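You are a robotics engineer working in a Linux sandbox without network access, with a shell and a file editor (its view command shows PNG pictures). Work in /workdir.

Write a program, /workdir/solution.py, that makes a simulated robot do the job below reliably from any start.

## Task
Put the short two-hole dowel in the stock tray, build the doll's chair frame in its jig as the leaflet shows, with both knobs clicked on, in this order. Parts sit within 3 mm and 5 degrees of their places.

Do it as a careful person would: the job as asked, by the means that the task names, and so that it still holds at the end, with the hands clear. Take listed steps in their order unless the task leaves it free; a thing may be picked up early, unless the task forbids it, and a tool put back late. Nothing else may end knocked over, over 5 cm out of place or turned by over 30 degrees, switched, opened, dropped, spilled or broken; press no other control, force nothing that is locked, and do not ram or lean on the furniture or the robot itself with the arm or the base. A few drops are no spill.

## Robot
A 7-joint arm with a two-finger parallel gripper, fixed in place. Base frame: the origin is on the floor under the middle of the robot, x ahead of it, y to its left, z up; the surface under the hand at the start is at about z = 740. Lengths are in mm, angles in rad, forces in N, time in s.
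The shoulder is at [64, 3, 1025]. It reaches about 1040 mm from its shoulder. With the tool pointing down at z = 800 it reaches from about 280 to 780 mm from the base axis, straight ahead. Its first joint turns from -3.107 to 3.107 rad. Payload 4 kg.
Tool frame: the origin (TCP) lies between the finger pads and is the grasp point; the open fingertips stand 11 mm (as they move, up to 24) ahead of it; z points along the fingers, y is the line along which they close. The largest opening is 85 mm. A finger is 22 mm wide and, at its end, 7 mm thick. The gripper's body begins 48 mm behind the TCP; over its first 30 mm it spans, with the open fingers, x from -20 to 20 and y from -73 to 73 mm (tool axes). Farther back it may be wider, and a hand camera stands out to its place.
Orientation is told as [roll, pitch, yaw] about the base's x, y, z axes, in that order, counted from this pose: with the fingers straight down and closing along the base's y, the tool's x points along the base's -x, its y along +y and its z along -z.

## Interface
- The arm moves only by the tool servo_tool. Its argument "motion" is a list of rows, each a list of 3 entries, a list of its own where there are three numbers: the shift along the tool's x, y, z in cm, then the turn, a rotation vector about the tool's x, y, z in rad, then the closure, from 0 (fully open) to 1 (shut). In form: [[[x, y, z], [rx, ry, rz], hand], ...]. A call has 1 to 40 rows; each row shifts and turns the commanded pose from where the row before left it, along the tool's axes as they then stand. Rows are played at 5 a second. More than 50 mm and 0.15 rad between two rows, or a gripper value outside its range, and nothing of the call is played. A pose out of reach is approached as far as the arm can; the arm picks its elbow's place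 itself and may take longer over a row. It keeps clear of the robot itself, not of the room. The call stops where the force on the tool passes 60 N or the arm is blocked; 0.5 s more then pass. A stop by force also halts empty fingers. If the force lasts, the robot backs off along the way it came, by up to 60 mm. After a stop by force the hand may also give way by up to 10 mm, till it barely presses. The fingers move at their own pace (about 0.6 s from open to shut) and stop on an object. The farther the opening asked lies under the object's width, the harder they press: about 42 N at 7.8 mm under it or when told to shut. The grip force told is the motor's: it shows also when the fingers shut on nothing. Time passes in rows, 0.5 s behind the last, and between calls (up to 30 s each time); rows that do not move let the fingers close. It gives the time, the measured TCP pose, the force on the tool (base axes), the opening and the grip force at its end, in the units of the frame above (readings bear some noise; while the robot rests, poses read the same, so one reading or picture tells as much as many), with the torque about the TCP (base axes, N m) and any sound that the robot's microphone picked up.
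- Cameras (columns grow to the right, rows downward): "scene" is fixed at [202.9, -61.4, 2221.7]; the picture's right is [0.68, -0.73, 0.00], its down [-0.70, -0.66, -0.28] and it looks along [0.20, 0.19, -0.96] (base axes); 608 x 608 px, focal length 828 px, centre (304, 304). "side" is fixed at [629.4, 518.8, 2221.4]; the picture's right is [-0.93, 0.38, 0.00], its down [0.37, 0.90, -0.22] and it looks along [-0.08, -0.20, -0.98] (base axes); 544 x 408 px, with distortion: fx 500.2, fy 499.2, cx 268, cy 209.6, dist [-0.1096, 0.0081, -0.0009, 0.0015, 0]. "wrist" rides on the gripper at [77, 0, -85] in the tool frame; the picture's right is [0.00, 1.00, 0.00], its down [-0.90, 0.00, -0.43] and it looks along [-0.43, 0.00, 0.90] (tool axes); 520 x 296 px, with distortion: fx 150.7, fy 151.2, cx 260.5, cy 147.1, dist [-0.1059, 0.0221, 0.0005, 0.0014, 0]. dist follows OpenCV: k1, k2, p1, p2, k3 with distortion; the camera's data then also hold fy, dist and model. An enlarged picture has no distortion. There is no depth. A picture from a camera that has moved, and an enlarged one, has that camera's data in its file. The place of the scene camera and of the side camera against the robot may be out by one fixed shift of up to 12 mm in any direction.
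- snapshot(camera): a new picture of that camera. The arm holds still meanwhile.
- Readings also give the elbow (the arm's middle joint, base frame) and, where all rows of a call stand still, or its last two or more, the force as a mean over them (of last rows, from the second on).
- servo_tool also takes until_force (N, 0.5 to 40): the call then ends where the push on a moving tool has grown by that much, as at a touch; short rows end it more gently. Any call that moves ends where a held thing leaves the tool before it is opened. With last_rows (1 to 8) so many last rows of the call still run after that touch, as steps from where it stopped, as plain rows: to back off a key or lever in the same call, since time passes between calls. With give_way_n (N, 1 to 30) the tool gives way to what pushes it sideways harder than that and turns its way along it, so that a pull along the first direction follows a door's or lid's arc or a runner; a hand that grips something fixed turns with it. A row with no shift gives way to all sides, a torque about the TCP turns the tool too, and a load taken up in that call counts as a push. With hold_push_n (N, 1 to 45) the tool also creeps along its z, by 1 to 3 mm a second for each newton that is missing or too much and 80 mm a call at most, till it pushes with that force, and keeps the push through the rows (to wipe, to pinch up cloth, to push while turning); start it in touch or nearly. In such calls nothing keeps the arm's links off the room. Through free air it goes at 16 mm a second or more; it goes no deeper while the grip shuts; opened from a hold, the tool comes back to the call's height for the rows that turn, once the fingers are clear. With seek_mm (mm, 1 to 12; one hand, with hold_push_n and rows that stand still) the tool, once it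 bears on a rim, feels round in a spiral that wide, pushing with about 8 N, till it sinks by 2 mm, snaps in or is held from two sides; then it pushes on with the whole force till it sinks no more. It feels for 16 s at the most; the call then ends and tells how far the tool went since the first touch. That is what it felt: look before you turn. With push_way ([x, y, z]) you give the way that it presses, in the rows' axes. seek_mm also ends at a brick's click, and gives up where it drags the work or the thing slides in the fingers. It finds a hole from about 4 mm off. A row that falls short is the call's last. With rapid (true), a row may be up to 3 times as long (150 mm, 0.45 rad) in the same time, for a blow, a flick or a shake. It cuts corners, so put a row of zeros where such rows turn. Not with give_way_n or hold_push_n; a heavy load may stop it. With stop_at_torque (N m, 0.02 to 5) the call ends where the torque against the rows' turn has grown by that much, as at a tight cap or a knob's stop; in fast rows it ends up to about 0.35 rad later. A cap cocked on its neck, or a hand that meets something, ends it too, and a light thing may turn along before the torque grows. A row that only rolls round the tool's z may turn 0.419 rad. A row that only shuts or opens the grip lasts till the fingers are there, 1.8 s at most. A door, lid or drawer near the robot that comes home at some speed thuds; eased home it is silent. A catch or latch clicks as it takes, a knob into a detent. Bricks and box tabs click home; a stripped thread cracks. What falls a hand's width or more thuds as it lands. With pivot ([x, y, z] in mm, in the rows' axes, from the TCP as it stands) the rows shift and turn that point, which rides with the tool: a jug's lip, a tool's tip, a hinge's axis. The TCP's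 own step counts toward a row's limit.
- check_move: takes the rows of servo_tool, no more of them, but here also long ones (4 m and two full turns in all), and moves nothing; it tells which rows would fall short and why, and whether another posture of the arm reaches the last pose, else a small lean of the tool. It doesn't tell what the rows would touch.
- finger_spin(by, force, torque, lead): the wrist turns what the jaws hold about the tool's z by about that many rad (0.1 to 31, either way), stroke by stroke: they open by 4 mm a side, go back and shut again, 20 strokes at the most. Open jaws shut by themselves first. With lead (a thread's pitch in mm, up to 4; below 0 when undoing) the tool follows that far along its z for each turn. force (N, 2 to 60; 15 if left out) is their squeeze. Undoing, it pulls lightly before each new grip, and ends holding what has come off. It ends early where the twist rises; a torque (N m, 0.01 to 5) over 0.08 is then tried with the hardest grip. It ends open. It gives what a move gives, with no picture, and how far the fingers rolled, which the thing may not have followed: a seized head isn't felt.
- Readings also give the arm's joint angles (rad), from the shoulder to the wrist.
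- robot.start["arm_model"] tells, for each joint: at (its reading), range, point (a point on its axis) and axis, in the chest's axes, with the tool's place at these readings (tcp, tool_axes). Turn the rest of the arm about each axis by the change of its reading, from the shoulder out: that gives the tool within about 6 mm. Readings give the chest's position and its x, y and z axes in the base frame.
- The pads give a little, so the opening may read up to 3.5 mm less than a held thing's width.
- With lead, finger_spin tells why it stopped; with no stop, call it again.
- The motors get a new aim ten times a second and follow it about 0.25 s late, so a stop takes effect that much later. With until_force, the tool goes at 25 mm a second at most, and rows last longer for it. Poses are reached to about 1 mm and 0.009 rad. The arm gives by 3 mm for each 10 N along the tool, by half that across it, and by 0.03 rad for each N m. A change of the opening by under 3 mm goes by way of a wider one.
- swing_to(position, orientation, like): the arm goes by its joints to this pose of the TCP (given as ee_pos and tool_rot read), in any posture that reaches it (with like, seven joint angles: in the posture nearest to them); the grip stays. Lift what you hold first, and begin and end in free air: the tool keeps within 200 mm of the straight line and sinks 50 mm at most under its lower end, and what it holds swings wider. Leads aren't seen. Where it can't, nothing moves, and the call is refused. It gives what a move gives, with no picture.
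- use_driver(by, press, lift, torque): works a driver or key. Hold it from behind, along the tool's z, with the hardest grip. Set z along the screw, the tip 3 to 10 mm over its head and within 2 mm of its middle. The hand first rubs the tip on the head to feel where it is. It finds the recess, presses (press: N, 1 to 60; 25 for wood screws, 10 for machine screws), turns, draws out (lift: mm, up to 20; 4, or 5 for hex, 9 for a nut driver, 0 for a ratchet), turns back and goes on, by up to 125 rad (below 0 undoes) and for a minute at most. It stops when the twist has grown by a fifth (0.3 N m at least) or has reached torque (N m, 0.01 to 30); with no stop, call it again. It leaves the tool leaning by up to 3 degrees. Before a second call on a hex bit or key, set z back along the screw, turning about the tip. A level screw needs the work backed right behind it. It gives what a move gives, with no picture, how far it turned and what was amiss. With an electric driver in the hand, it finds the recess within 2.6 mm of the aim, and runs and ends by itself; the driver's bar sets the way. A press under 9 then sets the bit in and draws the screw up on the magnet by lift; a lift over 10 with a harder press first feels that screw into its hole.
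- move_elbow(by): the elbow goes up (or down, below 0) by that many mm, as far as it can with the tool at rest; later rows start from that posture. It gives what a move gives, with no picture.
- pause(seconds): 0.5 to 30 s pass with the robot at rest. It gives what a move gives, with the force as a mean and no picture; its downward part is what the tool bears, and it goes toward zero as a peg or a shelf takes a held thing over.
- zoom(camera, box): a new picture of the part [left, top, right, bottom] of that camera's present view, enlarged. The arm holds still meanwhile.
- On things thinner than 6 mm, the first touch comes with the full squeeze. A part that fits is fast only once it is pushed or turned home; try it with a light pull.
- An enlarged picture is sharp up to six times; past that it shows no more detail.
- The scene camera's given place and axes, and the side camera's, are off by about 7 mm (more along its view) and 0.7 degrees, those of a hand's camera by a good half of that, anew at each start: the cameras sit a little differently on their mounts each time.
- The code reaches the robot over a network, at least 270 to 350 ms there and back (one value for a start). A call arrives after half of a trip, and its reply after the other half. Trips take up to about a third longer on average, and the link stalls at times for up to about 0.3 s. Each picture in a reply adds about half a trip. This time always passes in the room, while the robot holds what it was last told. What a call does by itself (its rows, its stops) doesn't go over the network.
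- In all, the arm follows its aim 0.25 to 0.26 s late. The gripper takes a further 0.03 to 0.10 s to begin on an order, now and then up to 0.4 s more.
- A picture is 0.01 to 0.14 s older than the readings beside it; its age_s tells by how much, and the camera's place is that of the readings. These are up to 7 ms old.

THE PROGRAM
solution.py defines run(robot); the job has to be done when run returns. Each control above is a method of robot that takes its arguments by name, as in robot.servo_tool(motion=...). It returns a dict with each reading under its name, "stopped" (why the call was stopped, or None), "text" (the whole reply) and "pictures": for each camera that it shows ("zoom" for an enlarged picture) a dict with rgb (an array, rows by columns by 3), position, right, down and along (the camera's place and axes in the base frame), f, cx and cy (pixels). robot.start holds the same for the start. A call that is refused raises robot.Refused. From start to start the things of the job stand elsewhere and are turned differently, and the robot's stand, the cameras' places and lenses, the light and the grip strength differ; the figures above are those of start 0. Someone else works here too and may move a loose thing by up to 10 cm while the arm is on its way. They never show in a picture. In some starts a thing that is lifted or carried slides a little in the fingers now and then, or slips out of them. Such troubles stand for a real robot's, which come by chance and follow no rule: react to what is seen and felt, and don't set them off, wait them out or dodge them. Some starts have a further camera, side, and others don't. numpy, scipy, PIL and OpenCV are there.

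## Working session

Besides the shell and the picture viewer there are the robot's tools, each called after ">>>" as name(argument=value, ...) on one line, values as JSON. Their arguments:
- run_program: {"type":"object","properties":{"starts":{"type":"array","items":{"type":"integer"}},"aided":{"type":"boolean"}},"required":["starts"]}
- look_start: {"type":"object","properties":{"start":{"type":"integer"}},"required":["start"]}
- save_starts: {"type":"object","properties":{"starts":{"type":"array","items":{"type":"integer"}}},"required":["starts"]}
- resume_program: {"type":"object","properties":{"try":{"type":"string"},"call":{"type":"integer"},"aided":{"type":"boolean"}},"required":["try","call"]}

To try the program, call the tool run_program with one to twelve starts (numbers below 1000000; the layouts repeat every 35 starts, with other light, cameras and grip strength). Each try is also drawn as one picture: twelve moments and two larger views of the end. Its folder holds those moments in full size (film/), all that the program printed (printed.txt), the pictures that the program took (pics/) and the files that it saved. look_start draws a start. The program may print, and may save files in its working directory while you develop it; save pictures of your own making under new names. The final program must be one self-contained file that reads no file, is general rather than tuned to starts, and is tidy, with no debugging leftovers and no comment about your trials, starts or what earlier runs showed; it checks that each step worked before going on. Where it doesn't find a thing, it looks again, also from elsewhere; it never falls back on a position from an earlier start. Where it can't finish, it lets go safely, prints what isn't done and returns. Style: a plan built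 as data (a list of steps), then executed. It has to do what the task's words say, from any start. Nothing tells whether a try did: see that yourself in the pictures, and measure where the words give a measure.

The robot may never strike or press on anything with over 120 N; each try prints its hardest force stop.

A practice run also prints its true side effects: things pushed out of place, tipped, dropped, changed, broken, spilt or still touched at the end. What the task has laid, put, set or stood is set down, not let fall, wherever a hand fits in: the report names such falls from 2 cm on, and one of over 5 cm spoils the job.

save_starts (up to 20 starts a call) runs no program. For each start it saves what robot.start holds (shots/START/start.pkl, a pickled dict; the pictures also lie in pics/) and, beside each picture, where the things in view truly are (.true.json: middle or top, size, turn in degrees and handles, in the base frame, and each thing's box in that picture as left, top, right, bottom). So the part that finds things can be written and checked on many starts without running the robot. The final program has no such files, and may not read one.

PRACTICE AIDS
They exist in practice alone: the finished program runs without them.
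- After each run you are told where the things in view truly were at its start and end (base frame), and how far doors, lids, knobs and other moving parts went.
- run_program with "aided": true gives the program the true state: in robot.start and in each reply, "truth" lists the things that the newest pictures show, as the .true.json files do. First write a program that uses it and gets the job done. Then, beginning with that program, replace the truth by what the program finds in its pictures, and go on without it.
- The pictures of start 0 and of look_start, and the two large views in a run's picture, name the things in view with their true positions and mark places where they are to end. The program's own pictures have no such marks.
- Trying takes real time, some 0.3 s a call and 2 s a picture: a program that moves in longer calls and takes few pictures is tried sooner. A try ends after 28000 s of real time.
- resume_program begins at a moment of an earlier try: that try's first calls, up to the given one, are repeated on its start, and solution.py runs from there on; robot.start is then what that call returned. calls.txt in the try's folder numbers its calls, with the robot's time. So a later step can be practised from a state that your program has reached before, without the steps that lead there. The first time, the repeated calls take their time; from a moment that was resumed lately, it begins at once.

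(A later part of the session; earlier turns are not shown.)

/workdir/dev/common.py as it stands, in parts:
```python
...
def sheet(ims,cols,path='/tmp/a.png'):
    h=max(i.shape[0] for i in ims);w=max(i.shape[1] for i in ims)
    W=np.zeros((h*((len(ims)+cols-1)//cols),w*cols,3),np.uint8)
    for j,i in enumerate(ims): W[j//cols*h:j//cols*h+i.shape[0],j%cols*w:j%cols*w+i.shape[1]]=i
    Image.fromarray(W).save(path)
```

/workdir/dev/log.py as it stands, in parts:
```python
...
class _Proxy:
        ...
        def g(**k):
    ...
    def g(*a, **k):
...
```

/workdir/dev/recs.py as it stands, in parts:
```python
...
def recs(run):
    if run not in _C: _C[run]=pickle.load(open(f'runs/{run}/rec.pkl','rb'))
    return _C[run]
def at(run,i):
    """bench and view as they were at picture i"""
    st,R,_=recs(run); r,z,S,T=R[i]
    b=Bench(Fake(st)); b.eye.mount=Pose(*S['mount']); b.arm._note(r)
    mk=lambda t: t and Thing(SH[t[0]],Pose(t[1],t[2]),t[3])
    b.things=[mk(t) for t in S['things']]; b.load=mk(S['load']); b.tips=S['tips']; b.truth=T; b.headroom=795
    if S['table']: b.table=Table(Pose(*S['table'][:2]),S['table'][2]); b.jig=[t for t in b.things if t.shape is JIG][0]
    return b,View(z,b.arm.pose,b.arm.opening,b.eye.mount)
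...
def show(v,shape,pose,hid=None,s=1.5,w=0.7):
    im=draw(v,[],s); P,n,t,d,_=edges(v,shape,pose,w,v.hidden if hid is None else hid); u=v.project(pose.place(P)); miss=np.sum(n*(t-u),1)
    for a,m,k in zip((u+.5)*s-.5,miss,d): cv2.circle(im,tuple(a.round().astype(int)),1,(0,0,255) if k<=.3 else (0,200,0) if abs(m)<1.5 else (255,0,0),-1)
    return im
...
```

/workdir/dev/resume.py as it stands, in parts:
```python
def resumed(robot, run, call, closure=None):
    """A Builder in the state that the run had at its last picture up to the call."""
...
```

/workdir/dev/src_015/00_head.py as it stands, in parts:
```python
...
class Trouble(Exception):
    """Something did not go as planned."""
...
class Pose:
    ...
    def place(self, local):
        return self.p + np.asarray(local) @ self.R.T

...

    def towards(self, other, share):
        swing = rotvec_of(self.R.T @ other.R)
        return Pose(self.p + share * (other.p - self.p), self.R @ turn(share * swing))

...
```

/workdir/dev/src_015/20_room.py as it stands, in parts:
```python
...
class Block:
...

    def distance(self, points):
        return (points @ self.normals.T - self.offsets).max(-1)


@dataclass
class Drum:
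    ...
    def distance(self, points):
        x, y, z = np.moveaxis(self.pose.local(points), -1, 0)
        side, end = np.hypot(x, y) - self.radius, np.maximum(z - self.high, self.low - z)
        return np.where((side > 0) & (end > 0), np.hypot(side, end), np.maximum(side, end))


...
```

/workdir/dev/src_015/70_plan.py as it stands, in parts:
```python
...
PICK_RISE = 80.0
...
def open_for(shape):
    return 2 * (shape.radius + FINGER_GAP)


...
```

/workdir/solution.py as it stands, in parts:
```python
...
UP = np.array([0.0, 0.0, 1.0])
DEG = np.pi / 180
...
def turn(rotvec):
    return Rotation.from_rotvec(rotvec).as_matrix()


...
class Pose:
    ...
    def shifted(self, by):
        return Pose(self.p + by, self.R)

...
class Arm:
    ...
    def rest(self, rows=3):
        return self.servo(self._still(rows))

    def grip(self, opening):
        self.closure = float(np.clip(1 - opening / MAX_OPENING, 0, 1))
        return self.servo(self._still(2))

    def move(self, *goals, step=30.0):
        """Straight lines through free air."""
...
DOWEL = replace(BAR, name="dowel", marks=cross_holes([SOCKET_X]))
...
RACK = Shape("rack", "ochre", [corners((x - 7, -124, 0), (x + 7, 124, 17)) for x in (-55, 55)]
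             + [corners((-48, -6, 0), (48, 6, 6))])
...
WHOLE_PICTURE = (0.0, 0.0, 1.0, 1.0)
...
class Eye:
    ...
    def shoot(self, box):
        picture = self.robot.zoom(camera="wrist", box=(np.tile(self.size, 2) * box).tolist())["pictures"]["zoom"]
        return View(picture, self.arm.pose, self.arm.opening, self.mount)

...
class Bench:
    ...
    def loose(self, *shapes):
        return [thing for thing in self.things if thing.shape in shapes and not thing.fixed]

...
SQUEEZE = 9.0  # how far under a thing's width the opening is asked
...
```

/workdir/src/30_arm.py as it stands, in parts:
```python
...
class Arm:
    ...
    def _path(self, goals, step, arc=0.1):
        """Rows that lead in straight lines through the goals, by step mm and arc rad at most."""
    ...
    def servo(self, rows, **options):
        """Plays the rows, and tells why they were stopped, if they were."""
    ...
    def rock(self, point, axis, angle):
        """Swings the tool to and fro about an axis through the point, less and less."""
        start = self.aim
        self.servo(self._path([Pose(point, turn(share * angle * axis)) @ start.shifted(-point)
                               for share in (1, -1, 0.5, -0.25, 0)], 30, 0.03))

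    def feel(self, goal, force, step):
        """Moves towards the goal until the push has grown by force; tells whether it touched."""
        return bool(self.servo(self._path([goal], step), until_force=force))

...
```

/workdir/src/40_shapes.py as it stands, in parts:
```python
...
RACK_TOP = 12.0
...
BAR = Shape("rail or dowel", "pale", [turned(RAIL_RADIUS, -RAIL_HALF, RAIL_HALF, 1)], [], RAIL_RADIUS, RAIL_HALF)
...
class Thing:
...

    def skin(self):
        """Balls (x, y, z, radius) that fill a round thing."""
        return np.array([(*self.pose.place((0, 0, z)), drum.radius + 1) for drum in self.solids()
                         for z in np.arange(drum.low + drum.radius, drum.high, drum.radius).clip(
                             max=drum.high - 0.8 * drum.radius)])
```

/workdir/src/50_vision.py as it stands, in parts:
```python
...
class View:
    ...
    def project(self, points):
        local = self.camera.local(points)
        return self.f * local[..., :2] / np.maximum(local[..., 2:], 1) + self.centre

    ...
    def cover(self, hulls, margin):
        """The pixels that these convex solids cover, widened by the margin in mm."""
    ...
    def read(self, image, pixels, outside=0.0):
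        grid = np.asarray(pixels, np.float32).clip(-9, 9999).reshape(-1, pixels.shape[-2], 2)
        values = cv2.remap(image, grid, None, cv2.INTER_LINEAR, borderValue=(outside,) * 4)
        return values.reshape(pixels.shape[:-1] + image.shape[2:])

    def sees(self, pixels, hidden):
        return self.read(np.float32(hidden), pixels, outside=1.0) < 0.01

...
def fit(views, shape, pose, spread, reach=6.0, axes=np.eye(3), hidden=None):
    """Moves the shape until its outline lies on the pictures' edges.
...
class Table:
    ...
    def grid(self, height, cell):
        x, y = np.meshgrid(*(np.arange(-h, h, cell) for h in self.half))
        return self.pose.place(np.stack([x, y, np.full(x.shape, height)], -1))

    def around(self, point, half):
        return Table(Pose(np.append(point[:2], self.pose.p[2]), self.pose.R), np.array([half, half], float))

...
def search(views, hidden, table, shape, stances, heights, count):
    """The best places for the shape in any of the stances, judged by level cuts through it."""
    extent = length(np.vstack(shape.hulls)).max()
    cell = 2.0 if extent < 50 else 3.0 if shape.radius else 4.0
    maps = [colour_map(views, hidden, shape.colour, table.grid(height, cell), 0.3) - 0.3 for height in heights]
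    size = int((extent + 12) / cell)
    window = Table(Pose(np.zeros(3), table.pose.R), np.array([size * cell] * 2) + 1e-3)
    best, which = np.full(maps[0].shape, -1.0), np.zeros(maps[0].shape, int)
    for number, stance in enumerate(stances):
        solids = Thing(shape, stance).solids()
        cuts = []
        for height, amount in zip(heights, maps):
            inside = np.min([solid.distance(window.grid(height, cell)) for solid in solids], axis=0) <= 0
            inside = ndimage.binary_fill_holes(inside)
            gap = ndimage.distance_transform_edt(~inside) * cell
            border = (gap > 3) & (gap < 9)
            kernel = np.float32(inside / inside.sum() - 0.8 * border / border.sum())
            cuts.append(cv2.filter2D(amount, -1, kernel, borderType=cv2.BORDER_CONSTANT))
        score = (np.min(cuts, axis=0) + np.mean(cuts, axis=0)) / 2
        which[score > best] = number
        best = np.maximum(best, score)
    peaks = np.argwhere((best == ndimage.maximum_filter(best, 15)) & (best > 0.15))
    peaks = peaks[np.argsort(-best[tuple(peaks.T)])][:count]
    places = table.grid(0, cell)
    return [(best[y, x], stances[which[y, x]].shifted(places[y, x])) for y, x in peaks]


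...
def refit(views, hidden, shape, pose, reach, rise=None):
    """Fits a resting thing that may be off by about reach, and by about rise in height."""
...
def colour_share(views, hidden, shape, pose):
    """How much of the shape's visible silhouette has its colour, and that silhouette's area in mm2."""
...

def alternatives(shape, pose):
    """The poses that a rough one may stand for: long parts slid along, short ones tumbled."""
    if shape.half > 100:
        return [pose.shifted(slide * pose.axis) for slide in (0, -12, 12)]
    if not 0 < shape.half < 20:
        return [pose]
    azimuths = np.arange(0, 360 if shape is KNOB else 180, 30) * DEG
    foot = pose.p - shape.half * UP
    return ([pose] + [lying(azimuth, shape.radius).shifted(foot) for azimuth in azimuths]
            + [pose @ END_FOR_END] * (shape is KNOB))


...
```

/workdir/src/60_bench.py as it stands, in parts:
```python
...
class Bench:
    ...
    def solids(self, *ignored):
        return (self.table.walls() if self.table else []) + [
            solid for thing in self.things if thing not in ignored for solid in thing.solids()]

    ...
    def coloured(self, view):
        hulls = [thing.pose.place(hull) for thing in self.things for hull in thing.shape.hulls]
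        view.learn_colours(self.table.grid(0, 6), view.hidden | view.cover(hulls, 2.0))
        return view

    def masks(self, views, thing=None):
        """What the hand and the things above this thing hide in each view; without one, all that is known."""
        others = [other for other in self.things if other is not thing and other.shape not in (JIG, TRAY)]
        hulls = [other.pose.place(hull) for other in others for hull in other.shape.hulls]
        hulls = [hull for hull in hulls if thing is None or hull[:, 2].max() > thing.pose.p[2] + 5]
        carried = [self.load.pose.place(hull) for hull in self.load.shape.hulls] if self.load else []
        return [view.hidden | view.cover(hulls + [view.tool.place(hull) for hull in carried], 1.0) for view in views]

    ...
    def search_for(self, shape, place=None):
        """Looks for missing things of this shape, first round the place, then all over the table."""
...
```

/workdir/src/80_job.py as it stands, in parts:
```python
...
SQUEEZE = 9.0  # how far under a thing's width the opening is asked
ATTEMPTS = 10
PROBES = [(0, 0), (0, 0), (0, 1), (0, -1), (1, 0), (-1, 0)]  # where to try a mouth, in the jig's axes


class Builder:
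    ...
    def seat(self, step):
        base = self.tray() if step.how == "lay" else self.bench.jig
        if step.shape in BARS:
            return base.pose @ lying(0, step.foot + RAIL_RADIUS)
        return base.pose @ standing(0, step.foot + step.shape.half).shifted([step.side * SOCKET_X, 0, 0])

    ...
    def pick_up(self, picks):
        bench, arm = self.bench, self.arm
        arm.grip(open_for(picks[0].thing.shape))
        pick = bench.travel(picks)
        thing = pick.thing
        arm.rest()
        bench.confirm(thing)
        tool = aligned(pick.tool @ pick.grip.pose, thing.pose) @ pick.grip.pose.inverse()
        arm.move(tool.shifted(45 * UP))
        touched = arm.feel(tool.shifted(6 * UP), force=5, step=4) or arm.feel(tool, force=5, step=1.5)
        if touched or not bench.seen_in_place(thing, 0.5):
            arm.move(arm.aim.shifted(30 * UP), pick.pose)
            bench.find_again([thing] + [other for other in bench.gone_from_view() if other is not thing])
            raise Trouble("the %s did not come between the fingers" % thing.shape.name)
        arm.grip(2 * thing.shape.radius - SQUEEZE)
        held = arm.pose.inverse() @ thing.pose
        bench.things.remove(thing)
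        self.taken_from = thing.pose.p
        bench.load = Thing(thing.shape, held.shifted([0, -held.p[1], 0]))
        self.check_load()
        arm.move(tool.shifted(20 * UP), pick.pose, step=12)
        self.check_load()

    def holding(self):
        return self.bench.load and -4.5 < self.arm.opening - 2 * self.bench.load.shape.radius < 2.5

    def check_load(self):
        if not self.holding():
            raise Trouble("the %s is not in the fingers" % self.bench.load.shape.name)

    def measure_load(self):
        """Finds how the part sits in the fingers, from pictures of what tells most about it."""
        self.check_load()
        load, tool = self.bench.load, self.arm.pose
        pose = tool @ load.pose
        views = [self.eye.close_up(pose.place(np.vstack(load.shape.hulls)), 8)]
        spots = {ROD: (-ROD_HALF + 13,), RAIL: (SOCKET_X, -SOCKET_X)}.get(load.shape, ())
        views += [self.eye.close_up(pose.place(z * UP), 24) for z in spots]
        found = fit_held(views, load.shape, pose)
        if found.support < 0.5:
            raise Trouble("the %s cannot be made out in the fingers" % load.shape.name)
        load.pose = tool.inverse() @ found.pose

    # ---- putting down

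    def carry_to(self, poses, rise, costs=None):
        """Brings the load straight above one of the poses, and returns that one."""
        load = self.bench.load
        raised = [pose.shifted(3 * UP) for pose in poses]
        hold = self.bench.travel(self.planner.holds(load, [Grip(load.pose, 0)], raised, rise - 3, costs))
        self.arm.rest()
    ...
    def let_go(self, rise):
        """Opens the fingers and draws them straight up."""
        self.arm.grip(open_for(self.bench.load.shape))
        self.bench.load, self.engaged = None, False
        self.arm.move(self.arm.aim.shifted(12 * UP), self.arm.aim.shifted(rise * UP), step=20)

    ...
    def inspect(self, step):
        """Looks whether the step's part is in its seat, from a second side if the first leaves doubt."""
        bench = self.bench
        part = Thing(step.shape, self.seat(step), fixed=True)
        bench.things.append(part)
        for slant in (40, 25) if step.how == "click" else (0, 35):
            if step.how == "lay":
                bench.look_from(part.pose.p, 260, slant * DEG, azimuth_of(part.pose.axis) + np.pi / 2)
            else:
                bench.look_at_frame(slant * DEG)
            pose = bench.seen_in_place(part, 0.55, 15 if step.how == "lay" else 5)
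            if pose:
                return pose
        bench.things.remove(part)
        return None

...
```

>>> resume_program(try="016_start20", call=46, aided=true)

```text
start 20: the program ran to its end; ended at 190 s after 29 calls; force stops 0; side effects: frame spare is still touched; picture: runs/017_start20/film.png
truly, at the start (base frame, mm): short two-hole dowel middle [340.0, -215.0, 763.0], turned 86.0 degrees; stock tray inside top [349.0, 118.0, 745.0], turned 90.0 degrees; knobbed rod middle [451.0, -369.0, 758.0], turned -6.0 degrees; four-hole rail middle [423.0, -79.0, 753.0], turned -91.0 degrees; frame bead middle [594.0, 14.0, 751.0], turned 6.0 degrees; frame bead middle [558.0, 185.0, 751.0], turned 150.0 degrees; corded sleeve middle [545.0, 238.0, 774.0], turned -49.0 degrees; knobbed rod middle [502.0, -373.0, 758.0], turned -6.0 degrees; four-hole rail middle [581.0, -338.0, 762.0], turned -109.0 degrees; frame bead middle [305.0, 344.0, 751.0], turned 123.0 degrees; frame bead middle [489.0, 228.0, 751.0], turned -6.0 degrees; corded sleeve middle [547.0, 297.0, 774.0], turned -159.0 degrees; end knob middle [437.0, 121.0, 752.0], turned 171.0 degrees; end knob middle [596.0, 349.0, 752.0], turned 97.0 degrees; chair frame leaflet middle [778.0, 30.0, 873.0], turned -99.0 degrees; long dowel rest middle [448.0, -366.0, 748.0], turned -94.0 degrees
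truly, at the end (base frame, mm): short two-hole dowel middle [340.0, -219.0, 808.0], turned 86.0 degrees; stock tray inside top [349.0, 118.0, 745.0], turned 90.0 degrees; knobbed rod middle [451.0, -370.0, 772.0], turned 100.0 degrees; four-hole rail middle [423.0, -79.0, 753.0], turned -91.0 degrees; frame bead middle [594.0, 14.0, 751.0], turned 6.0 degrees; frame bead middle [558.0, 185.0, 751.0], turned 150.0 degrees; corded sleeve middle [545.0, 238.0, 774.0], turned -49.0 degrees; knobbed rod middle [501.0, -373.0, 770.0], turned 100.0 degrees; four-hole rail middle [584.0, -339.0, 762.0], turned -113.0 degrees; frame bead middle [305.0, 344.0, 751.0], turned 123.0 degrees; frame bead middle [489.0, 228.0, 751.0], turned -6.0 degrees; corded sleeve middle [547.0, 297.0, 774.0], turned -159.0 degrees; end knob middle [437.0, 121.0, 752.0], turned 171.0 degrees; end knob middle [596.0, 349.0, 752.0], turned 97.0 degrees; long dowel rest middle [448.0, -365.0, 763.0], turned -95.0 degrees; stock tray middle [349.0, 118.0, 755.0], turned 90.0 degrees
open F [0.1 0.1 0.2] M [ 0. -2.  4.] [('short two', [340.0, -215.0, 763.0], 86.0, 2), ('long dowe', [448.0, -366.0, 748.0], -94.0, 0)]
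grip F [-0.1  0.2  0.3] M [ 3.  1. -1.] [('short two', [340.0, -215.0, 763.0], 86.0, 2), ('long dowe', [449.0, -366.0, 748.0], -94.0, 0)]
up 6 F [ 0.  -0.1 -0.9] M [7. 0. 2.] [('short two', [341.0, -215.0, 769.0], 86.0, 2), ('long dowe', [449.0, -366.0, 751.0], -94.0, 1)]
up 18 F [ 0.1 -0.1 -1. ] M [ 8.  0. -1.] [('short two', [341.0, -214.0, 780.0], 86.0, 2), ('long dowe', [448.0, -366.0, 757.0], -94.0, 4)]
waited F [-0.3 -0.1 -0.8] M [9. 3. 0.] [('short two', [341.0, -214.0, 780.0], 86.0, 1), ('long dowe', [448.0, -366.0, 757.0], -94.0, 4)]
down F [-0.1  0.   0.1] M [ 5.  2. -1.] [('short two', [340.0, -215.0, 763.0], 86.0, 2), ('long dowe', [449.0, -366.0, 748.0], -94.0, 0)]
pitch 6 F [-0.   0.2 -1. ] M [-5.  2.  4.] [('short two', [340.0, -215.0, 772.0], 86.0, 3), ('long dowe', [449.0, -365.0, 750.0], -94.0, 1)]
pitch 12 F [-0.5 -0.2 -0.5] M [-15.   3.  -6.] [('short two', [340.0, -216.0, 782.0], 86.0, 6), ('long dowe', [449.0, -366.0, 752.0], -94.0, 3)]
pitch 18 F [ 0.3 -0.2 -0.1] M [-19.  -2.   0.] [('short two', [340.0, -219.0, 791.0], 86.0, 9), ('long dowe', [449.0, -366.0, 754.0], -94.0, 5)]
up F [-0.1 -0.2 -1.4] M [-4. -2. -5.] [('short two', [340.0, -219.0, 808.0], 86.0, 9), ('long dowe', [448.0, -365.0, 763.0], -95.0, 9)]
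```

```bash
cd /workdir && cat > dev/expD.py <<'EOF'

def main(robot):
    B = resumed(robot, '016_start20', 46); b, arm = B.bench, B.arm
    d = b.loose(DOWEL)[0]; rack = b.loose(RACK)[0]
    def tell(what):
        arm.rest(5); b.eye.shoot(WHOLE_PICTURE); T = _REC[-1][3]
        print(what, 'F', arm.force, 'M', (100 * np.array(arm.reply['wrist_torque'])), [(t['centre'], t['yaw'], t['tilt']) for t in T if 'rest' in t['name'] or 'two' in t['name']])
    t0 = arm.aim
    ax = d.pose.axis * np.sign(np.cross(d.pose.axis, UP) @ (rack.pose.p - d.pose.p))
    def rolled(a, go=0): return (Pose(d.pose.p, turn(a * DEG * ax)) @ t0.shifted(-d.pose.p)).shifted(go * DEG * 11 * np.cross(ax, UP))
    arm.move(rolled(-12), rolled(-25)); arm.grip(25 - SQUEEZE); tell('grip')
    for a in (-10, 5, 15, 25):
        arm.move(rolled(a, a + 25), step=3); tell('roll %d' % a)
    arm.move(arm.aim.shifted(14 * UP), step=3); tell('up')
    arm.move(arm.aim.shifted(-14 * UP), step=3)
    for a in (35,):
        arm.move(rolled(a, a + 25), step=3); tell('roll %d' % a)
    arm.move(arm.aim.shifted(14 * UP), step=3); tell('up')
EOF
cat src/*.py dev/log.py dev/resume.py dev/expD.py > solution.py; python -m py_compile solution.py
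```

```text
(no output)
```

>>> resume_program(try="016_start20", call=46, aided=true)

```text
start 20: the program ran to its end; ended at 173 s after 26 calls; force stops 0; side effects: frame spare is still touched; picture: runs/018_start20/film.png
truly, at the start (base frame, mm): short two-hole dowel middle [340.0, -215.0, 763.0], turned 86.0 degrees; stock tray inside top [349.0, 118.0, 745.0], turned 90.0 degrees; knobbed rod middle [451.0, -369.0, 758.0], turned -6.0 degrees; four-hole rail middle [423.0, -79.0, 753.0], turned -91.0 degrees; frame bead middle [594.0, 14.0, 751.0], turned 6.0 degrees; frame bead middle [558.0, 185.0, 751.0], turned 150.0 degrees; corded sleeve middle [545.0, 238.0, 774.0], turned -49.0 degrees; knobbed rod middle [502.0, -373.0, 758.0], turned -6.0 degrees; four-hole rail middle [581.0, -338.0, 762.0], turned -109.0 degrees; frame bead middle [305.0, 344.0, 751.0], turned 123.0 degrees; frame bead middle [489.0, 228.0, 751.0], turned -6.0 degrees; corded sleeve middle [547.0, 297.0, 774.0], turned -159.0 degrees; end knob middle [437.0, 121.0, 752.0], turned 171.0 degrees; end knob middle [596.0, 349.0, 752.0], turned 97.0 degrees; chair frame leaflet middle [778.0, 30.0, 873.0], turned -99.0 degrees; long dowel rest middle [448.0, -366.0, 748.0], turned -94.0 degrees
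truly, at the end (base frame, mm): short two-hole dowel middle [351.0, -216.0, 775.0], turned 86.0 degrees; stock tray inside top [349.0, 118.0, 745.0], turned 90.0 degrees; knobbed rod middle [453.0, -369.0, 764.0], turned 176.0 degrees; four-hole rail middle [423.0, -79.0, 753.0], turned -91.0 degrees; frame bead middle [594.0, 14.0, 751.0], turned 6.0 degrees; frame bead middle [558.0, 185.0, 751.0], turned 150.0 degrees; corded sleeve middle [545.0, 238.0, 774.0], turned -49.0 degrees; knobbed rod middle [504.0, -372.0, 762.0], turned 176.0 degrees; four-hole rail middle [584.0, -337.0, 762.0], turned -110.0 degrees; frame bead middle [305.0, 344.0, 751.0], turned 123.0 degrees; frame bead middle [489.0, 228.0, 751.0], turned -6.0 degrees; corded sleeve middle [547.0, 297.0, 774.0], turned -159.0 degrees; end knob middle [437.0, 121.0, 752.0], turned 171.0 degrees; end knob middle [596.0, 349.0, 752.0], turned 97.0 degrees; long dowel rest middle [450.0, -366.0, 755.0], turned -94.0 degrees; stock tray middle [349.0, 118.0, 755.0], turned 90.0 degrees
grip F [-0.4 -0.4 -0.1] M [ 3.  1. -3.] [([340.0, -215.0, 763.0], 86.0, 2), ([449.0, -366.0, 748.0], -94.0, 0)]
roll -10 F [ 0.2  0.  -0.2] M [ 0. -2. -2.] [([344.0, -216.0, 763.0], 86.0, 14), ([451.0, -367.0, 748.0], -94.0, 0)]
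roll 5 F [-0.3 -0.1 -0.9] M [ 3. -2. -9.] [([346.0, -217.0, 762.0], 86.0, 28), ([451.0, -367.0, 748.0], -93.0, 0)]
roll 15 F [ 0.6 -0.1  0.3] M [-8. -2.  1.] [([348.0, -216.0, 762.0], 86.0, 35), ([450.0, -366.0, 748.0], -94.0, 0)]
roll 25 F [-0.3  0.   2.3] M [-9.  9.  1.] [([349.0, -217.0, 762.0], 86.0, 43), ([450.0, -366.0, 749.0], -94.0, 0)]
up F [-0.3  0.1 -1.1] M [ 5. -1.  2.] [([349.0, -216.0, 775.0], 86.0, 43), ([450.0, -366.0, 755.0], -94.0, 3)]
roll 35 F [ 0.4 -0.4  2.5] M [-23.   0.   2.] [([352.0, -217.0, 762.0], 86.0, 50), ([451.0, -367.0, 748.0], -94.0, 0)]
up F [ 0.1 -0.3 -1.2] M [ 2. -2. -1.] [([351.0, -216.0, 775.0], 86.0, 50), ([450.0, -366.0, 755.0], -94.0, 3)]
```

```bash
cd /workdir && cat > dev/expD.py <<'EOF'

def main(robot):
    B = resumed(robot, '016_start20', 46); b, arm = B.bench, B.arm
    d = b.loose(DOWEL)[0]; rack = b.loose(RACK)[0]
    def tell(what):
        arm.rest(5); b.eye.shoot(WHOLE_PICTURE); T = _REC[-1][3]
        print(what, 'F', arm.force, 'M', (100 * np.array(arm.reply['wrist_torque'])), [(t['centre'], t['yaw'], t['tilt']) for t in T if 'rest' in t['name'] or 'two' in t['name']])
    t0 = arm.aim
    ax = d.pose.axis * np.sign(np.cross(d.pose.axis, UP) @ (rack.pose.p - d.pose.p))
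    def rolled(a, go=0): return (Pose(d.pose.p, turn(a * DEG * ax)) @ t0.shifted(-d.pose.p)).shifted(go * DEG * 8 * np.cross(ax, UP))
    go = 0
    for k in range(4):
        arm.grip(32)
        arm.move(rolled(0, go), rolled(-20, go)); arm.grip(0)
        arm.move(rolled(0, go + 20), rolled(20, go + 40), step=2); go += 40; tell('stroke %d' % k)
        arm.move(arm.aim.shifted(14 * UP), step=3); tell('up')
        if [t for t in _REC[-1][3] if 'rest' in t['name']][0]['centre'][2] < 750: break
        arm.move(arm.aim.shifted(-14 * UP), step=3)
EOF
cat src/*.py dev/log.py dev/resume.py dev/expD.py > solution.py; python -m py_compile solution.py
```

```text
(no output)
```

>>> resume_program(try="016_start20", call=46, aided=true)

```text
start 20: the program ran to its end; ended at 187 s after 29 calls; force stops 0; side effects: frame spare is still touched; picture: runs/019_start20/film.png
truly, at the start (base frame, mm): short two-hole dowel middle [340.0, -215.0, 763.0], turned 86.0 degrees; stock tray inside top [349.0, 118.0, 745.0], turned 90.0 degrees; knobbed rod middle [451.0, -369.0, 758.0], turned -6.0 degrees; four-hole rail middle [423.0, -79.0, 753.0], turned -91.0 degrees; frame bead middle [594.0, 14.0, 751.0], turned 6.0 degrees; frame bead middle [558.0, 185.0, 751.0], turned 150.0 degrees; corded sleeve middle [545.0, 238.0, 774.0], turned -49.0 degrees; knobbed rod middle [502.0, -373.0, 758.0], turned -6.0 degrees; four-hole rail middle [581.0, -338.0, 762.0], turned -109.0 degrees; frame bead middle [305.0, 344.0, 751.0], turned 123.0 degrees; frame bead middle [489.0, 228.0, 751.0], turned -6.0 degrees; corded sleeve middle [547.0, 297.0, 774.0], turned -159.0 degrees; end knob middle [437.0, 121.0, 752.0], turned 171.0 degrees; end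 knob middle [596.0, 349.0, 752.0], turned 97.0 degrees; chair frame leaflet middle [778.0, 30.0, 873.0], turned -99.0 degrees; long dowel rest middle [448.0, -366.0, 748.0], turned -94.0 degrees
truly, at the end (base frame, mm): short two-hole dowel middle [356.0, -216.0, 777.0], turned 86.0 degrees; stock tray inside top [349.0, 118.0, 745.0], turned 90.0 degrees; knobbed rod middle [453.0, -369.0, 758.0], turned -4.0 degrees; four-hole rail middle [423.0, -79.0, 753.0], turned -91.0 degrees; frame bead middle [594.0, 14.0, 751.0], turned 6.0 degrees; frame bead middle [558.0, 185.0, 751.0], turned 150.0 degrees; corded sleeve middle [545.0, 238.0, 774.0], turned -49.0 degrees; knobbed rod middle [504.0, -372.0, 758.0], turned -4.0 degrees; four-hole rail middle [585.0, -337.0, 761.0], turned -110.0 degrees; frame bead middle [305.0, 344.0, 751.0], turned 123.0 degrees; frame bead middle [489.0, 228.0, 751.0], turned -6.0 degrees; corded sleeve middle [547.0, 297.0, 774.0], turned -159.0 degrees; end knob middle [437.0, 121.0, 752.0], turned 171.0 degrees; end knob middle [596.0, 349.0, 752.0], turned 97.0 degrees; long dowel rest middle [451.0, -366.0, 748.0], turned -94.0 degrees; stock tray middle [349.0, 118.0, 755.0], turned 90.0 degrees
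stroke 0 F [-0.3 -0.1 -0.1] M [ 6. -2. -4.] [([346.0, -216.0, 762.0], 86.0, 38), ([448.0, -366.0, 748.0], -94.0, 0)]
up F [ 0.1  0.  -1.1] M [ 5. -2. -7.] [([346.0, -216.0, 776.0], 86.0, 38), ([448.0, -366.0, 756.0], -94.0, 3)]
stroke 1 F [ 0.5 -0.8  0.6] M [-9.  1.  7.] [([351.0, -217.0, 762.0], 86.0, 61), ([449.0, -366.0, 748.0], -94.0, 0)]
up F [ 0.3 -0.  -1.5] M [ 4. -4.  0.] [([351.0, -216.0, 775.0], 86.0, 61), ([449.0, -366.0, 755.0], -94.0, 3)]
stroke 2 F [-0.1 -0.  -0. ] M [-6.  1. -2.] [([356.0, -216.0, 763.0], 86.0, 77), ([451.0, -366.0, 748.0], -94.0, 0)]
up F [ 0.1 -0.3 -0.7] M [ 1. -2.  1.] [([356.0, -216.0, 777.0], 86.0, 77), ([451.0, -366.0, 748.0], -94.0, 0)]
```

```bash
cd /workdir; cat > /tmp/t.py <<'EOF'
exec(open('/workdir/dev/recs.py').read())
ims=[]
for run,ids in (('017_start20',(0,2,3,5)),('019_start20',range(6))):
  for i in ids:
    b,v=at(run,i); rack=b.loose(RACK)[0]; d=b.loose(DOWEL)[0]
    T=[t for t in b.truth if 'two' in t['name']][0]; d.pose.p[:]=T['centre']
    b.coloured(v); m=b.masks([v],rack)
    f=refit([v],m,RACK,rack.pose,4); g=fit([v],RACK,rack.pose,np.array([5,5,10,.05,.05,.03]),10,hidden=m)
    print(run,i,[t['centre'] for t in b.truth if 'rest' in t['name']],'sup %.2f n%d'%(f.support,f.count),(f.pose.p-rack.pose.p).round(1),'| %.2f'%g.support,(g.pose.p-rack.pose.p).round(1),'share %.2f %d'%colour_share([v],m,RACK,rack.pose))
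    if run[2]=='9': ims.append(show(v,RACK,f.pose,m[0],s=1))
sheet(ims,3)
EOF
python /tmp/t.py
```

```text
017_start20 0 [[448.0, -366.0, 748.0]] sup 0.47 n90 [0.  0.5 0. ] | 0.64 [ 0.1  1.8 -7.1] share 0.80 227
017_start20 2 [[449.0, -366.0, 751.0]] sup 0.45 n95 [ 0.1  1.1 -0. ] | 0.64 [ 0.1  1.9 -4.2] share 0.80 292
017_start20 3 [[448.0, -366.0, 757.0]] sup 0.61 n102 [0.2 2.4 0. ] | 0.61 [0.7 1.9 2.2] share 0.73 476
017_start20 5 [[449.0, -366.0, 748.0]] sup 0.43 n89 [0.  0.6 0. ] | 0.61 [-0.4  1.9 -6.9] share 0.80 225
019_start20 0 [[448.0, -366.0, 748.0]] sup 0.31 n49 [-0.   1.8  0. ] | 0.33 [ 0.3 -0.7  2.9] share 0.83 37
019_start20 1 [[448.0, -366.0, 756.0]] sup 0.69 n32 [0.2 2.3 0. ] | 0.69 [0.2 2.3 0.2] share 0.23 0
019_start20 2 [[449.0, -366.0, 748.0]] sup 0.20 n49 [0.1 1.2 0. ] | 0.30 [ 0.3 -0.8  3.6] share 0.79 17
019_start20 3 [[449.0, -366.0, 755.0]] sup 0.64 n36 [ 0.1  2.1 -0. ] | 0.63 [ 0.2  2.3 -0.6] share 0.75 2
019_start20 4 [[451.0, -366.0, 748.0]] sup 0.26 n57 [0.8 1.6 0. ] | 0.15 [ 0.3 -1.2  2.5] share 0.75 18
019_start20 5 [[451.0, -366.0, 748.0]] sup 0.42 n40 [0.1 1.  0. ] | 0.64 [ 0.2  2.2 -6.7] share 0.76 5
```

View /tmp/a.png

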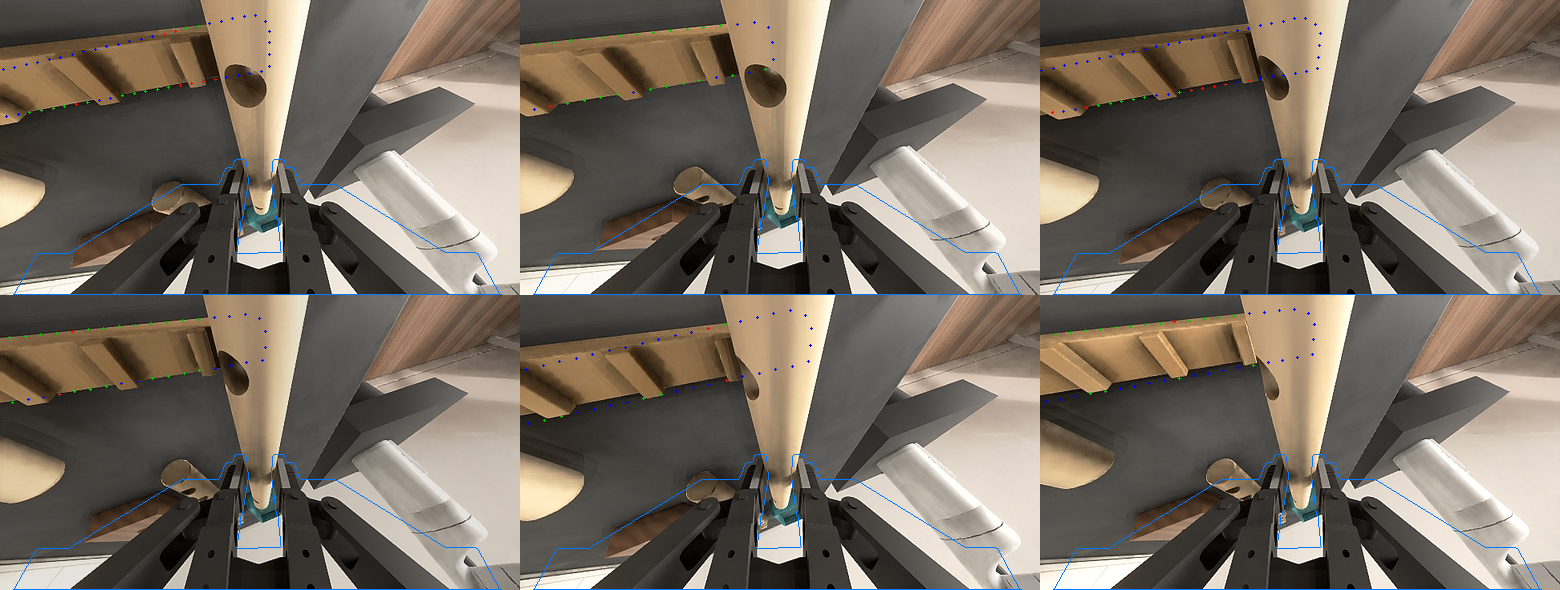

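```bash
cd /workdir && cat > /tmp/t.py <<'EOF'
exec(open('/workdir/dev/recs.py').read())
for run,pairs in (('017_start20',((1,3),(3,5))),('018_start20',((4,5),(6,7))),('019_start20',((0,1),(2,3),(4,5)))):
  for i,j in pairs:
    b,v=at(run,i); _,w=at(run,j); rack=b.loose(RACK)[0]; d=b.loose(DOWEL)[0]
    T=[t for t in b.truth if 'two' in t['name']][0]; d.pose.p[:]=T['centre']
    m=b.masks([v],rack)[0]
    reg=v.cover([rack.pose.place(h) for h in RACK.hulls],3)>m
    H=[rack.pose.place(h) for h in RACK.hulls]
    # two guesses: rides with the hand / stays on the table
    pts=np.vstack([np.linspace(h.min(0),h.max(0),2)[0]+np.random.rand(3000,3)*np.ptp(h,axis=0)*[1.6,1,0]+[-4,0,12] for h in RACK.hulls[:2]]); pts=rack.pose.place(pts)
    u=v.project(pts); u2=w.project(pts); ok=v.sees(u,m)&w.sees(u2,m)
    a=v.read(v.light,u)[ok]; same=w.read(w.light,u)[ok]; stay=w.read(w.light,u2)[ok]
    print(run,i,j,'corr %.2f'%np.corrcoef(v.light[reg].ravel(),w.light[reg].ravel())[0,1],reg.sum(),'| rides %.1f stays %.1f'%(np.abs(a-same).mean(),np.abs(a-stay).mean()),ok.sum())
EOF
python /tmp/t.py
```

```text
017_start20 1 3 corr 0.73 18697 | rides 25.3 stays 37.4 1254
017_start20 3 5 corr 0.82 16273 | rides 19.0 stays 35.4 1195
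018_start20 4 5 corr 1.00 1777 | rides 10.7 stays 21.9 931
018_start20 6 7 corr 1.00 1794 | rides 12.5 stays 28.1 919
019_start20 0 1 corr 0.84 18240 | rides 15.4 stays 30.7 950
019_start20 2 3 corr 0.84 17675 | rides 14.2 stays 26.6 1032
019_start20 4 5 corr 0.67 18599 | rides 29.9 stays 22.5 1092
```

```bash
cd /workdir && python - <<'EOF'
def sub(f,a,b,n=1):
    s=open(f).read(); assert s.count(a)>=1,(f,a); open(f,'w').write(s.replace(a,b,n))
H,A,V,B,J='src/00_head.py','src/30_arm.py','src/50_vision.py','src/60_bench.py','src/80_job.py'
sub(H,'''    def towards(self''','''    def swung(self, point, rotvec):
        return Pose(point, turn(rotvec)) @ self.shifted(-point)

    def towards(self''')
sub(A,'''        start = self.aim
        self.servo(self._path([Pose(point, turn(share * angle * axis)) @ start.shifted(-point)
                               for share in (1, -1, 0.5, -0.25, 0)], 30, 0.03))''','''        swings = [self.aim.swung(point, share * angle * axis) for share in (1, -1, 0.5, -0.25, 0)]
        self.servo(self._path(swings, 30, 0.03))''')
sub(V,'''def alternatives(shape''','''def rides_along(before, after, points, hidden):
    """Whether what lay at these points has kept its place in the picture rather than on the table."""
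    here, there = before.project(points), after.project(points)
    seen = before.sees(here, hidden) & after.sees(there, hidden)
    riding, resting = (np.abs(after.read(after.light, pixels) - before.read(before.light, here))[seen].sum()
                       for pixels in (here, there))
    return riding < resting


def alternatives(shape''')
sub(S:='src/40_shapes.py','''    def skin(self):''','''    def distance(self, points):
        return np.min([solid.distance(points) for solid in self.solids()], axis=0)

    def skin(self):''')
sub(V,'''        solids = Thing(shape, stance).solids()
        cuts = []
        for height, amount in zip(heights, maps):
            inside = np.min([solid.distance(window.grid(height, cell)) for solid in solids], axis=0) <= 0
            inside = ndimage.binary_fill_holes(inside)
''','''        cuts = []
        for height, amount in zip(heights, maps):
            inside = ndimage.binary_fill_holes(Thing(shape, stance).distance(window.grid(height, cell)) <= 0)
''')
sub(J,'''        self.check_load()
        arm.move(tool.shifted(20 * UP), pick.pose, step=12)
        self.check_load()
''','''        self.check_load()
        mouths = [thing.pose.place(curve.mean(0)) for curve, _, _ in thing.shape.marks]
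        for rack in bench.loose(RACK):
            if mouths and rack.distance(np.array(mouths)).min() < 5:
                self.work_loose(rack)
        arm.move(arm.aim.shifted(20 * UP), pick.pose, step=12)
        self.check_load()

    def work_loose(self, rack):
        """Lifts the load a little. If the rack has caught in one of its holes, rolls it off stroke by stroke."""
        bench, arm, load = self.bench, self.arm, self.bench.load
        tool, pose = arm.aim, arm.pose @ load.pose
        axis = pose.axis * np.sign(np.cross(pose.axis, UP) @ (rack.pose.p - pose.p))
        points = bench.table.around(pose.p, 200).grid(RACK_TOP, 2).reshape(-1, 3)
        points = points[rack.distance(points) < 4]
        for stroke in range(STROKES):
            before = self.eye.shoot(WHOLE_PICTURE)
            arm.move(arm.aim.shifted(14 * UP), step=3)
            if not rides_along(before, self.eye.shoot(WHOLE_PICTURE), points, bench.masks([before], rack)[0]):
                return
            arm.move(arm.aim.shifted(-14 * UP), step=3)
            arm.grip(open_for(load.shape))
            back, forth = (tool.swung(pose.p, side * 20 * DEG * axis) for side in (-1, 1))
            arm.feel(back.shifted(5.5 * stroke * np.cross(axis, UP)), force=6, step=4)
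            arm.grip(0)
            arm.feel(forth.shifted(5.5 * (stroke + 1) * np.cross(axis, UP)), force=10, step=1)
            self.check_load()
        self.let_go(PICK_RISE)
        bench.search_for(load.shape, pose.p)
        raise Trouble("the %s is caught on the rack" % load.shape.name)
''')
sub(J,"ATTEMPTS = 10\n","ATTEMPTS = 10\nSTROKES = 6\n")
sub(J,"part = Thing(step.shape, self.seat(step), fixed=True)","part = Thing(BAR if step.how == \"lay\" else step.shape, self.seat(step), fixed=True)")
EOF
sh dev/build.sh
```

```text
1876 solution.py
```

>>> run_program(starts=[20,29,16], aided=true)

```text
start 20: the program ran to its end; ended at 566 s after 234 calls; force stops 0; side effects: none; picture: runs/020_start20/film.png
truly, at the start (base frame, mm): short two-hole dowel middle [340.0, -215.0, 763.0], turned 86.0 degrees; stock tray inside top [349.0, 118.0, 745.0], turned 90.0 degrees; knobbed rod middle [451.0, -369.0, 758.0], turned -6.0 degrees; four-hole rail middle [423.0, -79.0, 753.0], turned -91.0 degrees; frame bead middle [594.0, 14.0, 751.0], turned 6.0 degrees; frame bead middle [558.0, 185.0, 751.0], turned 150.0 degrees; corded sleeve middle [545.0, 238.0, 774.0], turned -49.0 degrees; knobbed rod middle [502.0, -373.0, 758.0], turned -6.0 degrees; four-hole rail middle [581.0, -338.0, 762.0], turned -109.0 degrees; frame bead middle [305.0, 344.0, 751.0], turned 123.0 degrees; frame bead middle [489.0, 228.0, 751.0], turned -6.0 degrees; corded sleeve middle [547.0, 297.0, 774.0], turned -159.0 degrees; end knob middle [437.0, 121.0, 752.0], turned 171.0 degrees; end knob middle [596.0, 349.0, 752.0], turned 97.0 degrees; chair frame leaflet middle [778.0, 30.0, 873.0], turned -99.0 degrees; long dowel rest middle [448.0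, -366.0, 748.0], turned -94.0 degrees
truly, at the end (base frame, mm): short two-hole dowel middle [643.0, 216.0, 753.0], turned -96.0 degrees; stock tray inside top [349.0, 118.0, 745.0], turned 90.0 degrees; knobbed rod middle [450.0, -365.0, 758.0], turned -4.0 degrees; four-hole rail middle [423.0, -79.0, 753.0], turned -91.0 degrees; frame bead middle [594.0, 14.0, 751.0], turned 6.0 degrees; frame bead middle [558.0, 185.0, 751.0], turned 150.0 degrees; corded sleeve middle [545.0, 238.0, 774.0], turned -49.0 degrees; knobbed rod middle [501.0, -372.0, 758.0], turned -4.0 degrees; four-hole rail middle [581.0, -336.0, 761.0], turned -110.0 degrees; frame bead middle [305.0, 344.0, 751.0], turned 123.0 degrees; frame bead middle [489.0, 228.0, 751.0], turned -6.0 degrees; corded sleeve middle [547.0, 297.0, 774.0], turned -159.0 degrees; end knob middle [437.0, 121.0, 752.0], turned 171.0 degrees; end knob middle [596.0, 349.0, 752.0], turned 97.0 degrees; stock tray middle [349.0, 118.0, 755.0], turned 90.0 degrees; chair frame leaflet middle [778.0, 30.0, 873.0], turned -99.0 degrees
put the two-hole dowel in the stock tray: the tray was not where it had been
put the two-hole dowel in the stock tray: the tray was not found
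put the two-hole dowel in the stock tray: the tray was not found
put the two-hole dowel in the stock tray: the tray was not found
put the two-hole dowel in the stock tray: a swing was stopped: the held thing left the tool; the commanded pose is now the measured one
put the two-hole dowel in the stock tray: there is no clear way to go
put the two-hole dowel in the stock tray: there is no clear way to go
put the two-hole dowel in the stock tray: there is no clear way to go
put the two-hole dowel in the stock tray: there is no clear way to go
put the two-hole dowel in the stock tray: there is no clear way to go
Stopped: all attempts to put the two-hole dowel in the stock tray failed. Not done: put the two-hole dowel in the stock tray; stand the first rod in the jig; stand the second rod in the jig; thread the lower rail on by its inner holes; thread the first orange bead on; thread the second orange bead on; thread the first sleeve on; thread the second sleeve on; thread the first green bead on; thread the second green bead on; thread the upper rail on by its inner holes; click the first knob on; click the second knob on.
t 564.9 calls 234 pics 71

start 29: the program ran to its end; ended at 172 s after 52 calls; force stops 0; side effects: none; picture: runs/020_start29/film.png
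truly, at the start (base frame, mm): short two-hole dowel middle [652.0, -102.0, 763.0], turned -58.0 degrees; stock tray inside top [297.0, 226.0, 745.0], turned -45.0 degrees; knobbed rod middle [702.0, 21.0, 758.0], turned 32.0 degrees; four-hole rail middle [657.0, -3.0, 765.0], turned -59.0 degrees; frame bead middle [355.0, 320.0, 751.0], turned -74.0 degrees; frame bead middle [599.0, 287.0, 751.0], turned -7.0 degrees; corded sleeve middle [352.0, 466.0, 774.0], turned 89.0 degrees; knobbed rod middle [745.0, 48.0, 758.0], turned 32.0 degrees; four-hole rail middle [856.0, 50.0, 753.0], turned 107.0 degrees; frame bead middle [436.0, 241.0, 751.0], turned -161.0 degrees; frame bead middle [254.0, 459.0, 751.0], turned -90.0 degrees; corded sleeve middle [327.0, 381.0, 774.0], turned 175.0 degrees; end knob middle [127.0, 397.0, 752.0], turned -114.0 degrees; end knob middle [331.0, 599.0, 752.0], turned 18.0 degrees; stock tray middle [297.0, 226.0, 755.0], turned -45.0 degrees; long dowel rest middle [698.0, 23.0, 748.0], turned -59.0 degrees
truly, at the end (base frame, mm): short two-hole dowel middle [652.0, -102.0, 763.0], turned -58.0 degrees; stock tray inside top [297.0, 226.0, 745.0], turned -45.0 degrees; knobbed rod middle [702.0, 21.0, 758.0], turned 32.0 degrees; four-hole rail middle [657.0, -3.0, 765.0], turned -59.0 degrees; frame bead middle [355.0, 320.0, 751.0], turned -74.0 degrees; frame bead middle [599.0, 287.0, 751.0], turned -7.0 degrees; corded sleeve middle [352.0, 466.0, 774.0], turned 89.0 degrees; knobbed rod middle [745.0, 48.0, 758.0], turned 32.0 degrees; four-hole rail middle [856.0, 50.0, 753.0], turned 107.0 degrees; frame bead middle [436.0, 241.0, 751.0], turned -161.0 degrees; frame bead middle [254.0, 459.0, 751.0], turned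 -90.0 degrees; corded sleeve middle [327.0, 381.0, 774.0], turned 175.0 degrees; end knob middle [127.0, 397.0, 752.0], turned -114.0 degrees; end knob middle [331.0, 599.0, 752.0], turned 18.0 degrees; long dowel rest middle [698.0, 23.0, 748.0], turned -59.0 degrees
put the two-hole dowel in the stock tray: there is no clear way to go
put the two-hole dowel in the stock tray: there is no clear way to go
put the two-hole dowel in the stock tray: there is no clear way to go
put the two-hole dowel in the stock tray: there is no clear way to go
put the two-hole dowel in the stock tray: there is no clear way to go
put the two-hole dowel in the stock tray: there is no clear way to go
put the two-hole dowel in the stock tray: there is no clear way to go
put the two-hole dowel in the stock tray: there is no clear way to go
put the two-hole dowel in the stock tray: there is no clear way to go
put the two-hole dowel in the stock tray: there is no clear way to go
Stopped: all attempts to put the two-hole dowel in the stock tray failed. Not done: put the two-hole dowel in the stock tray; stand the first rod in the jig; stand the second rod in the jig; thread the lower rail on by its inner holes; thread the first orange bead on; thread the second orange bead on; thread the first sleeve on; thread the second sleeve on; thread the first green bead on; thread the second green bead on; thread the upper rail on by its inner holes; click the first knob on; click the second knob on.
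t 171.9 calls 52 pics 14

start 16: the program ran to its end; ended at 383 s after 155 calls; force stops 0; side effects: none; picture: runs/020_start16/film.png
truly, at the start (base frame, mm): short two-hole dowel middle [314.0, -522.0, 753.0], turned 89.0 degrees; stock tray inside top [329.0, -124.0, 745.0], turned 98.0 degrees; knobbed rod middle [472.0, -477.0, 758.0], turned 8.0 degrees; four-hole rail middle [446.0, -187.0, 753.0], turned 91.0 degrees; frame bead middle [386.0, 147.0, 751.0], turned -115.0 degrees; frame bead middle [608.0, -70.0, 751.0], turned -23.0 degrees; corded sleeve middle [424.0, 79.0, 774.0], turned -31.0 degrees; knobbed rod middle [522.0, -470.0, 758.0], turned 8.0 degrees; four-hole rail middle [611.0, -362.0, 753.0], turned -101.0 degrees; frame bead middle [562.0, 53.0, 751.0], turned 75.0 degrees; frame bead middle [274.0, 229.0, 751.0], turned -131.0 degrees; corded sleeve middle [428.0, 5.0, 774.0], turned -143.0 degrees; end knob middle [633.0, -159.0, 752.0], turned -55.0 degrees; end knob middle [568.0, 121.0, 752.0], turned -40.0 degrees; stock tray middle [329.0, -124.0, 755.0], turned 98.0 degrees; chair frame leaflet middle [809.0, -181.0, 873.0], turned -91.0 degrees
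truly, at the end (base frame, mm): short two-hole dowel middle [328.0, -126.0, 758.0], turned 98.0 degrees; stock tray inside top [329.0, -124.0, 745.0], turned 98.0 degrees; knobbed rod middle [500.0, -62.0, 847.0], turned 50.0 degrees; four-hole rail middle [446.0, -187.0, 753.0], turned 91.0 degrees; frame bead middle [386.0, 147.0, 751.0], turned -115.0 degrees; frame bead middle [608.0, -70.0, 751.0], turned -23.0 degrees; corded sleeve middle [424.0, 79.0, 774.0], turned -31.0 degrees; knobbed rod middle [500.0, -238.0, 847.0], turned 52.0 degrees; four-hole rail middle [545.0, 245.0, 753.0], turned 161.0 degrees; frame bead middle [562.0, 53.0, 751.0], turned 75.0 degrees; frame bead middle [274.0, 229.0, 751.0], turned -131.0 degrees; corded sleeve middle [428.0, 5.0, 774.0], turned -143.0 degrees; end knob middle [633.0, -159.0, 752.0], turned -55.0 degrees; end knob middle [568.0, 121.0, 752.0], turned -40.0 degrees
thread the lower rail on by its inner holes: there is no clear way to go
thread the lower rail on by its inner holes: there is no clear way to go
thread the lower rail on by its inner holes: there is no clear way to go
thread the lower rail on by its inner holes: there is no clear way to go
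thread the lower rail on by its inner holes: there is no clear way to go
thread the lower rail on by its inner holes: there is no clear way to go
thread the lower rail on by its inner holes: there is no clear way to go
thread the lower rail on by its inner holes: there is no clear way to go
thread the lower rail on by its inner holes: there is no clear way to go
thread the lower rail on by its inner holes: there is no clear way to go
Stopped: all attempts to thread the lower rail on by its inner holes failed. Not done: thread the lower rail on by its inner holes; thread the first orange bead on; thread the second orange bead on; thread the first sleeve on; thread the second sleeve on; thread the first green bead on; thread the second green bead on; thread the upper rail on by its inner holes; click the first knob on; click the second knob on.
t 382.3 calls 154 pics 39
```

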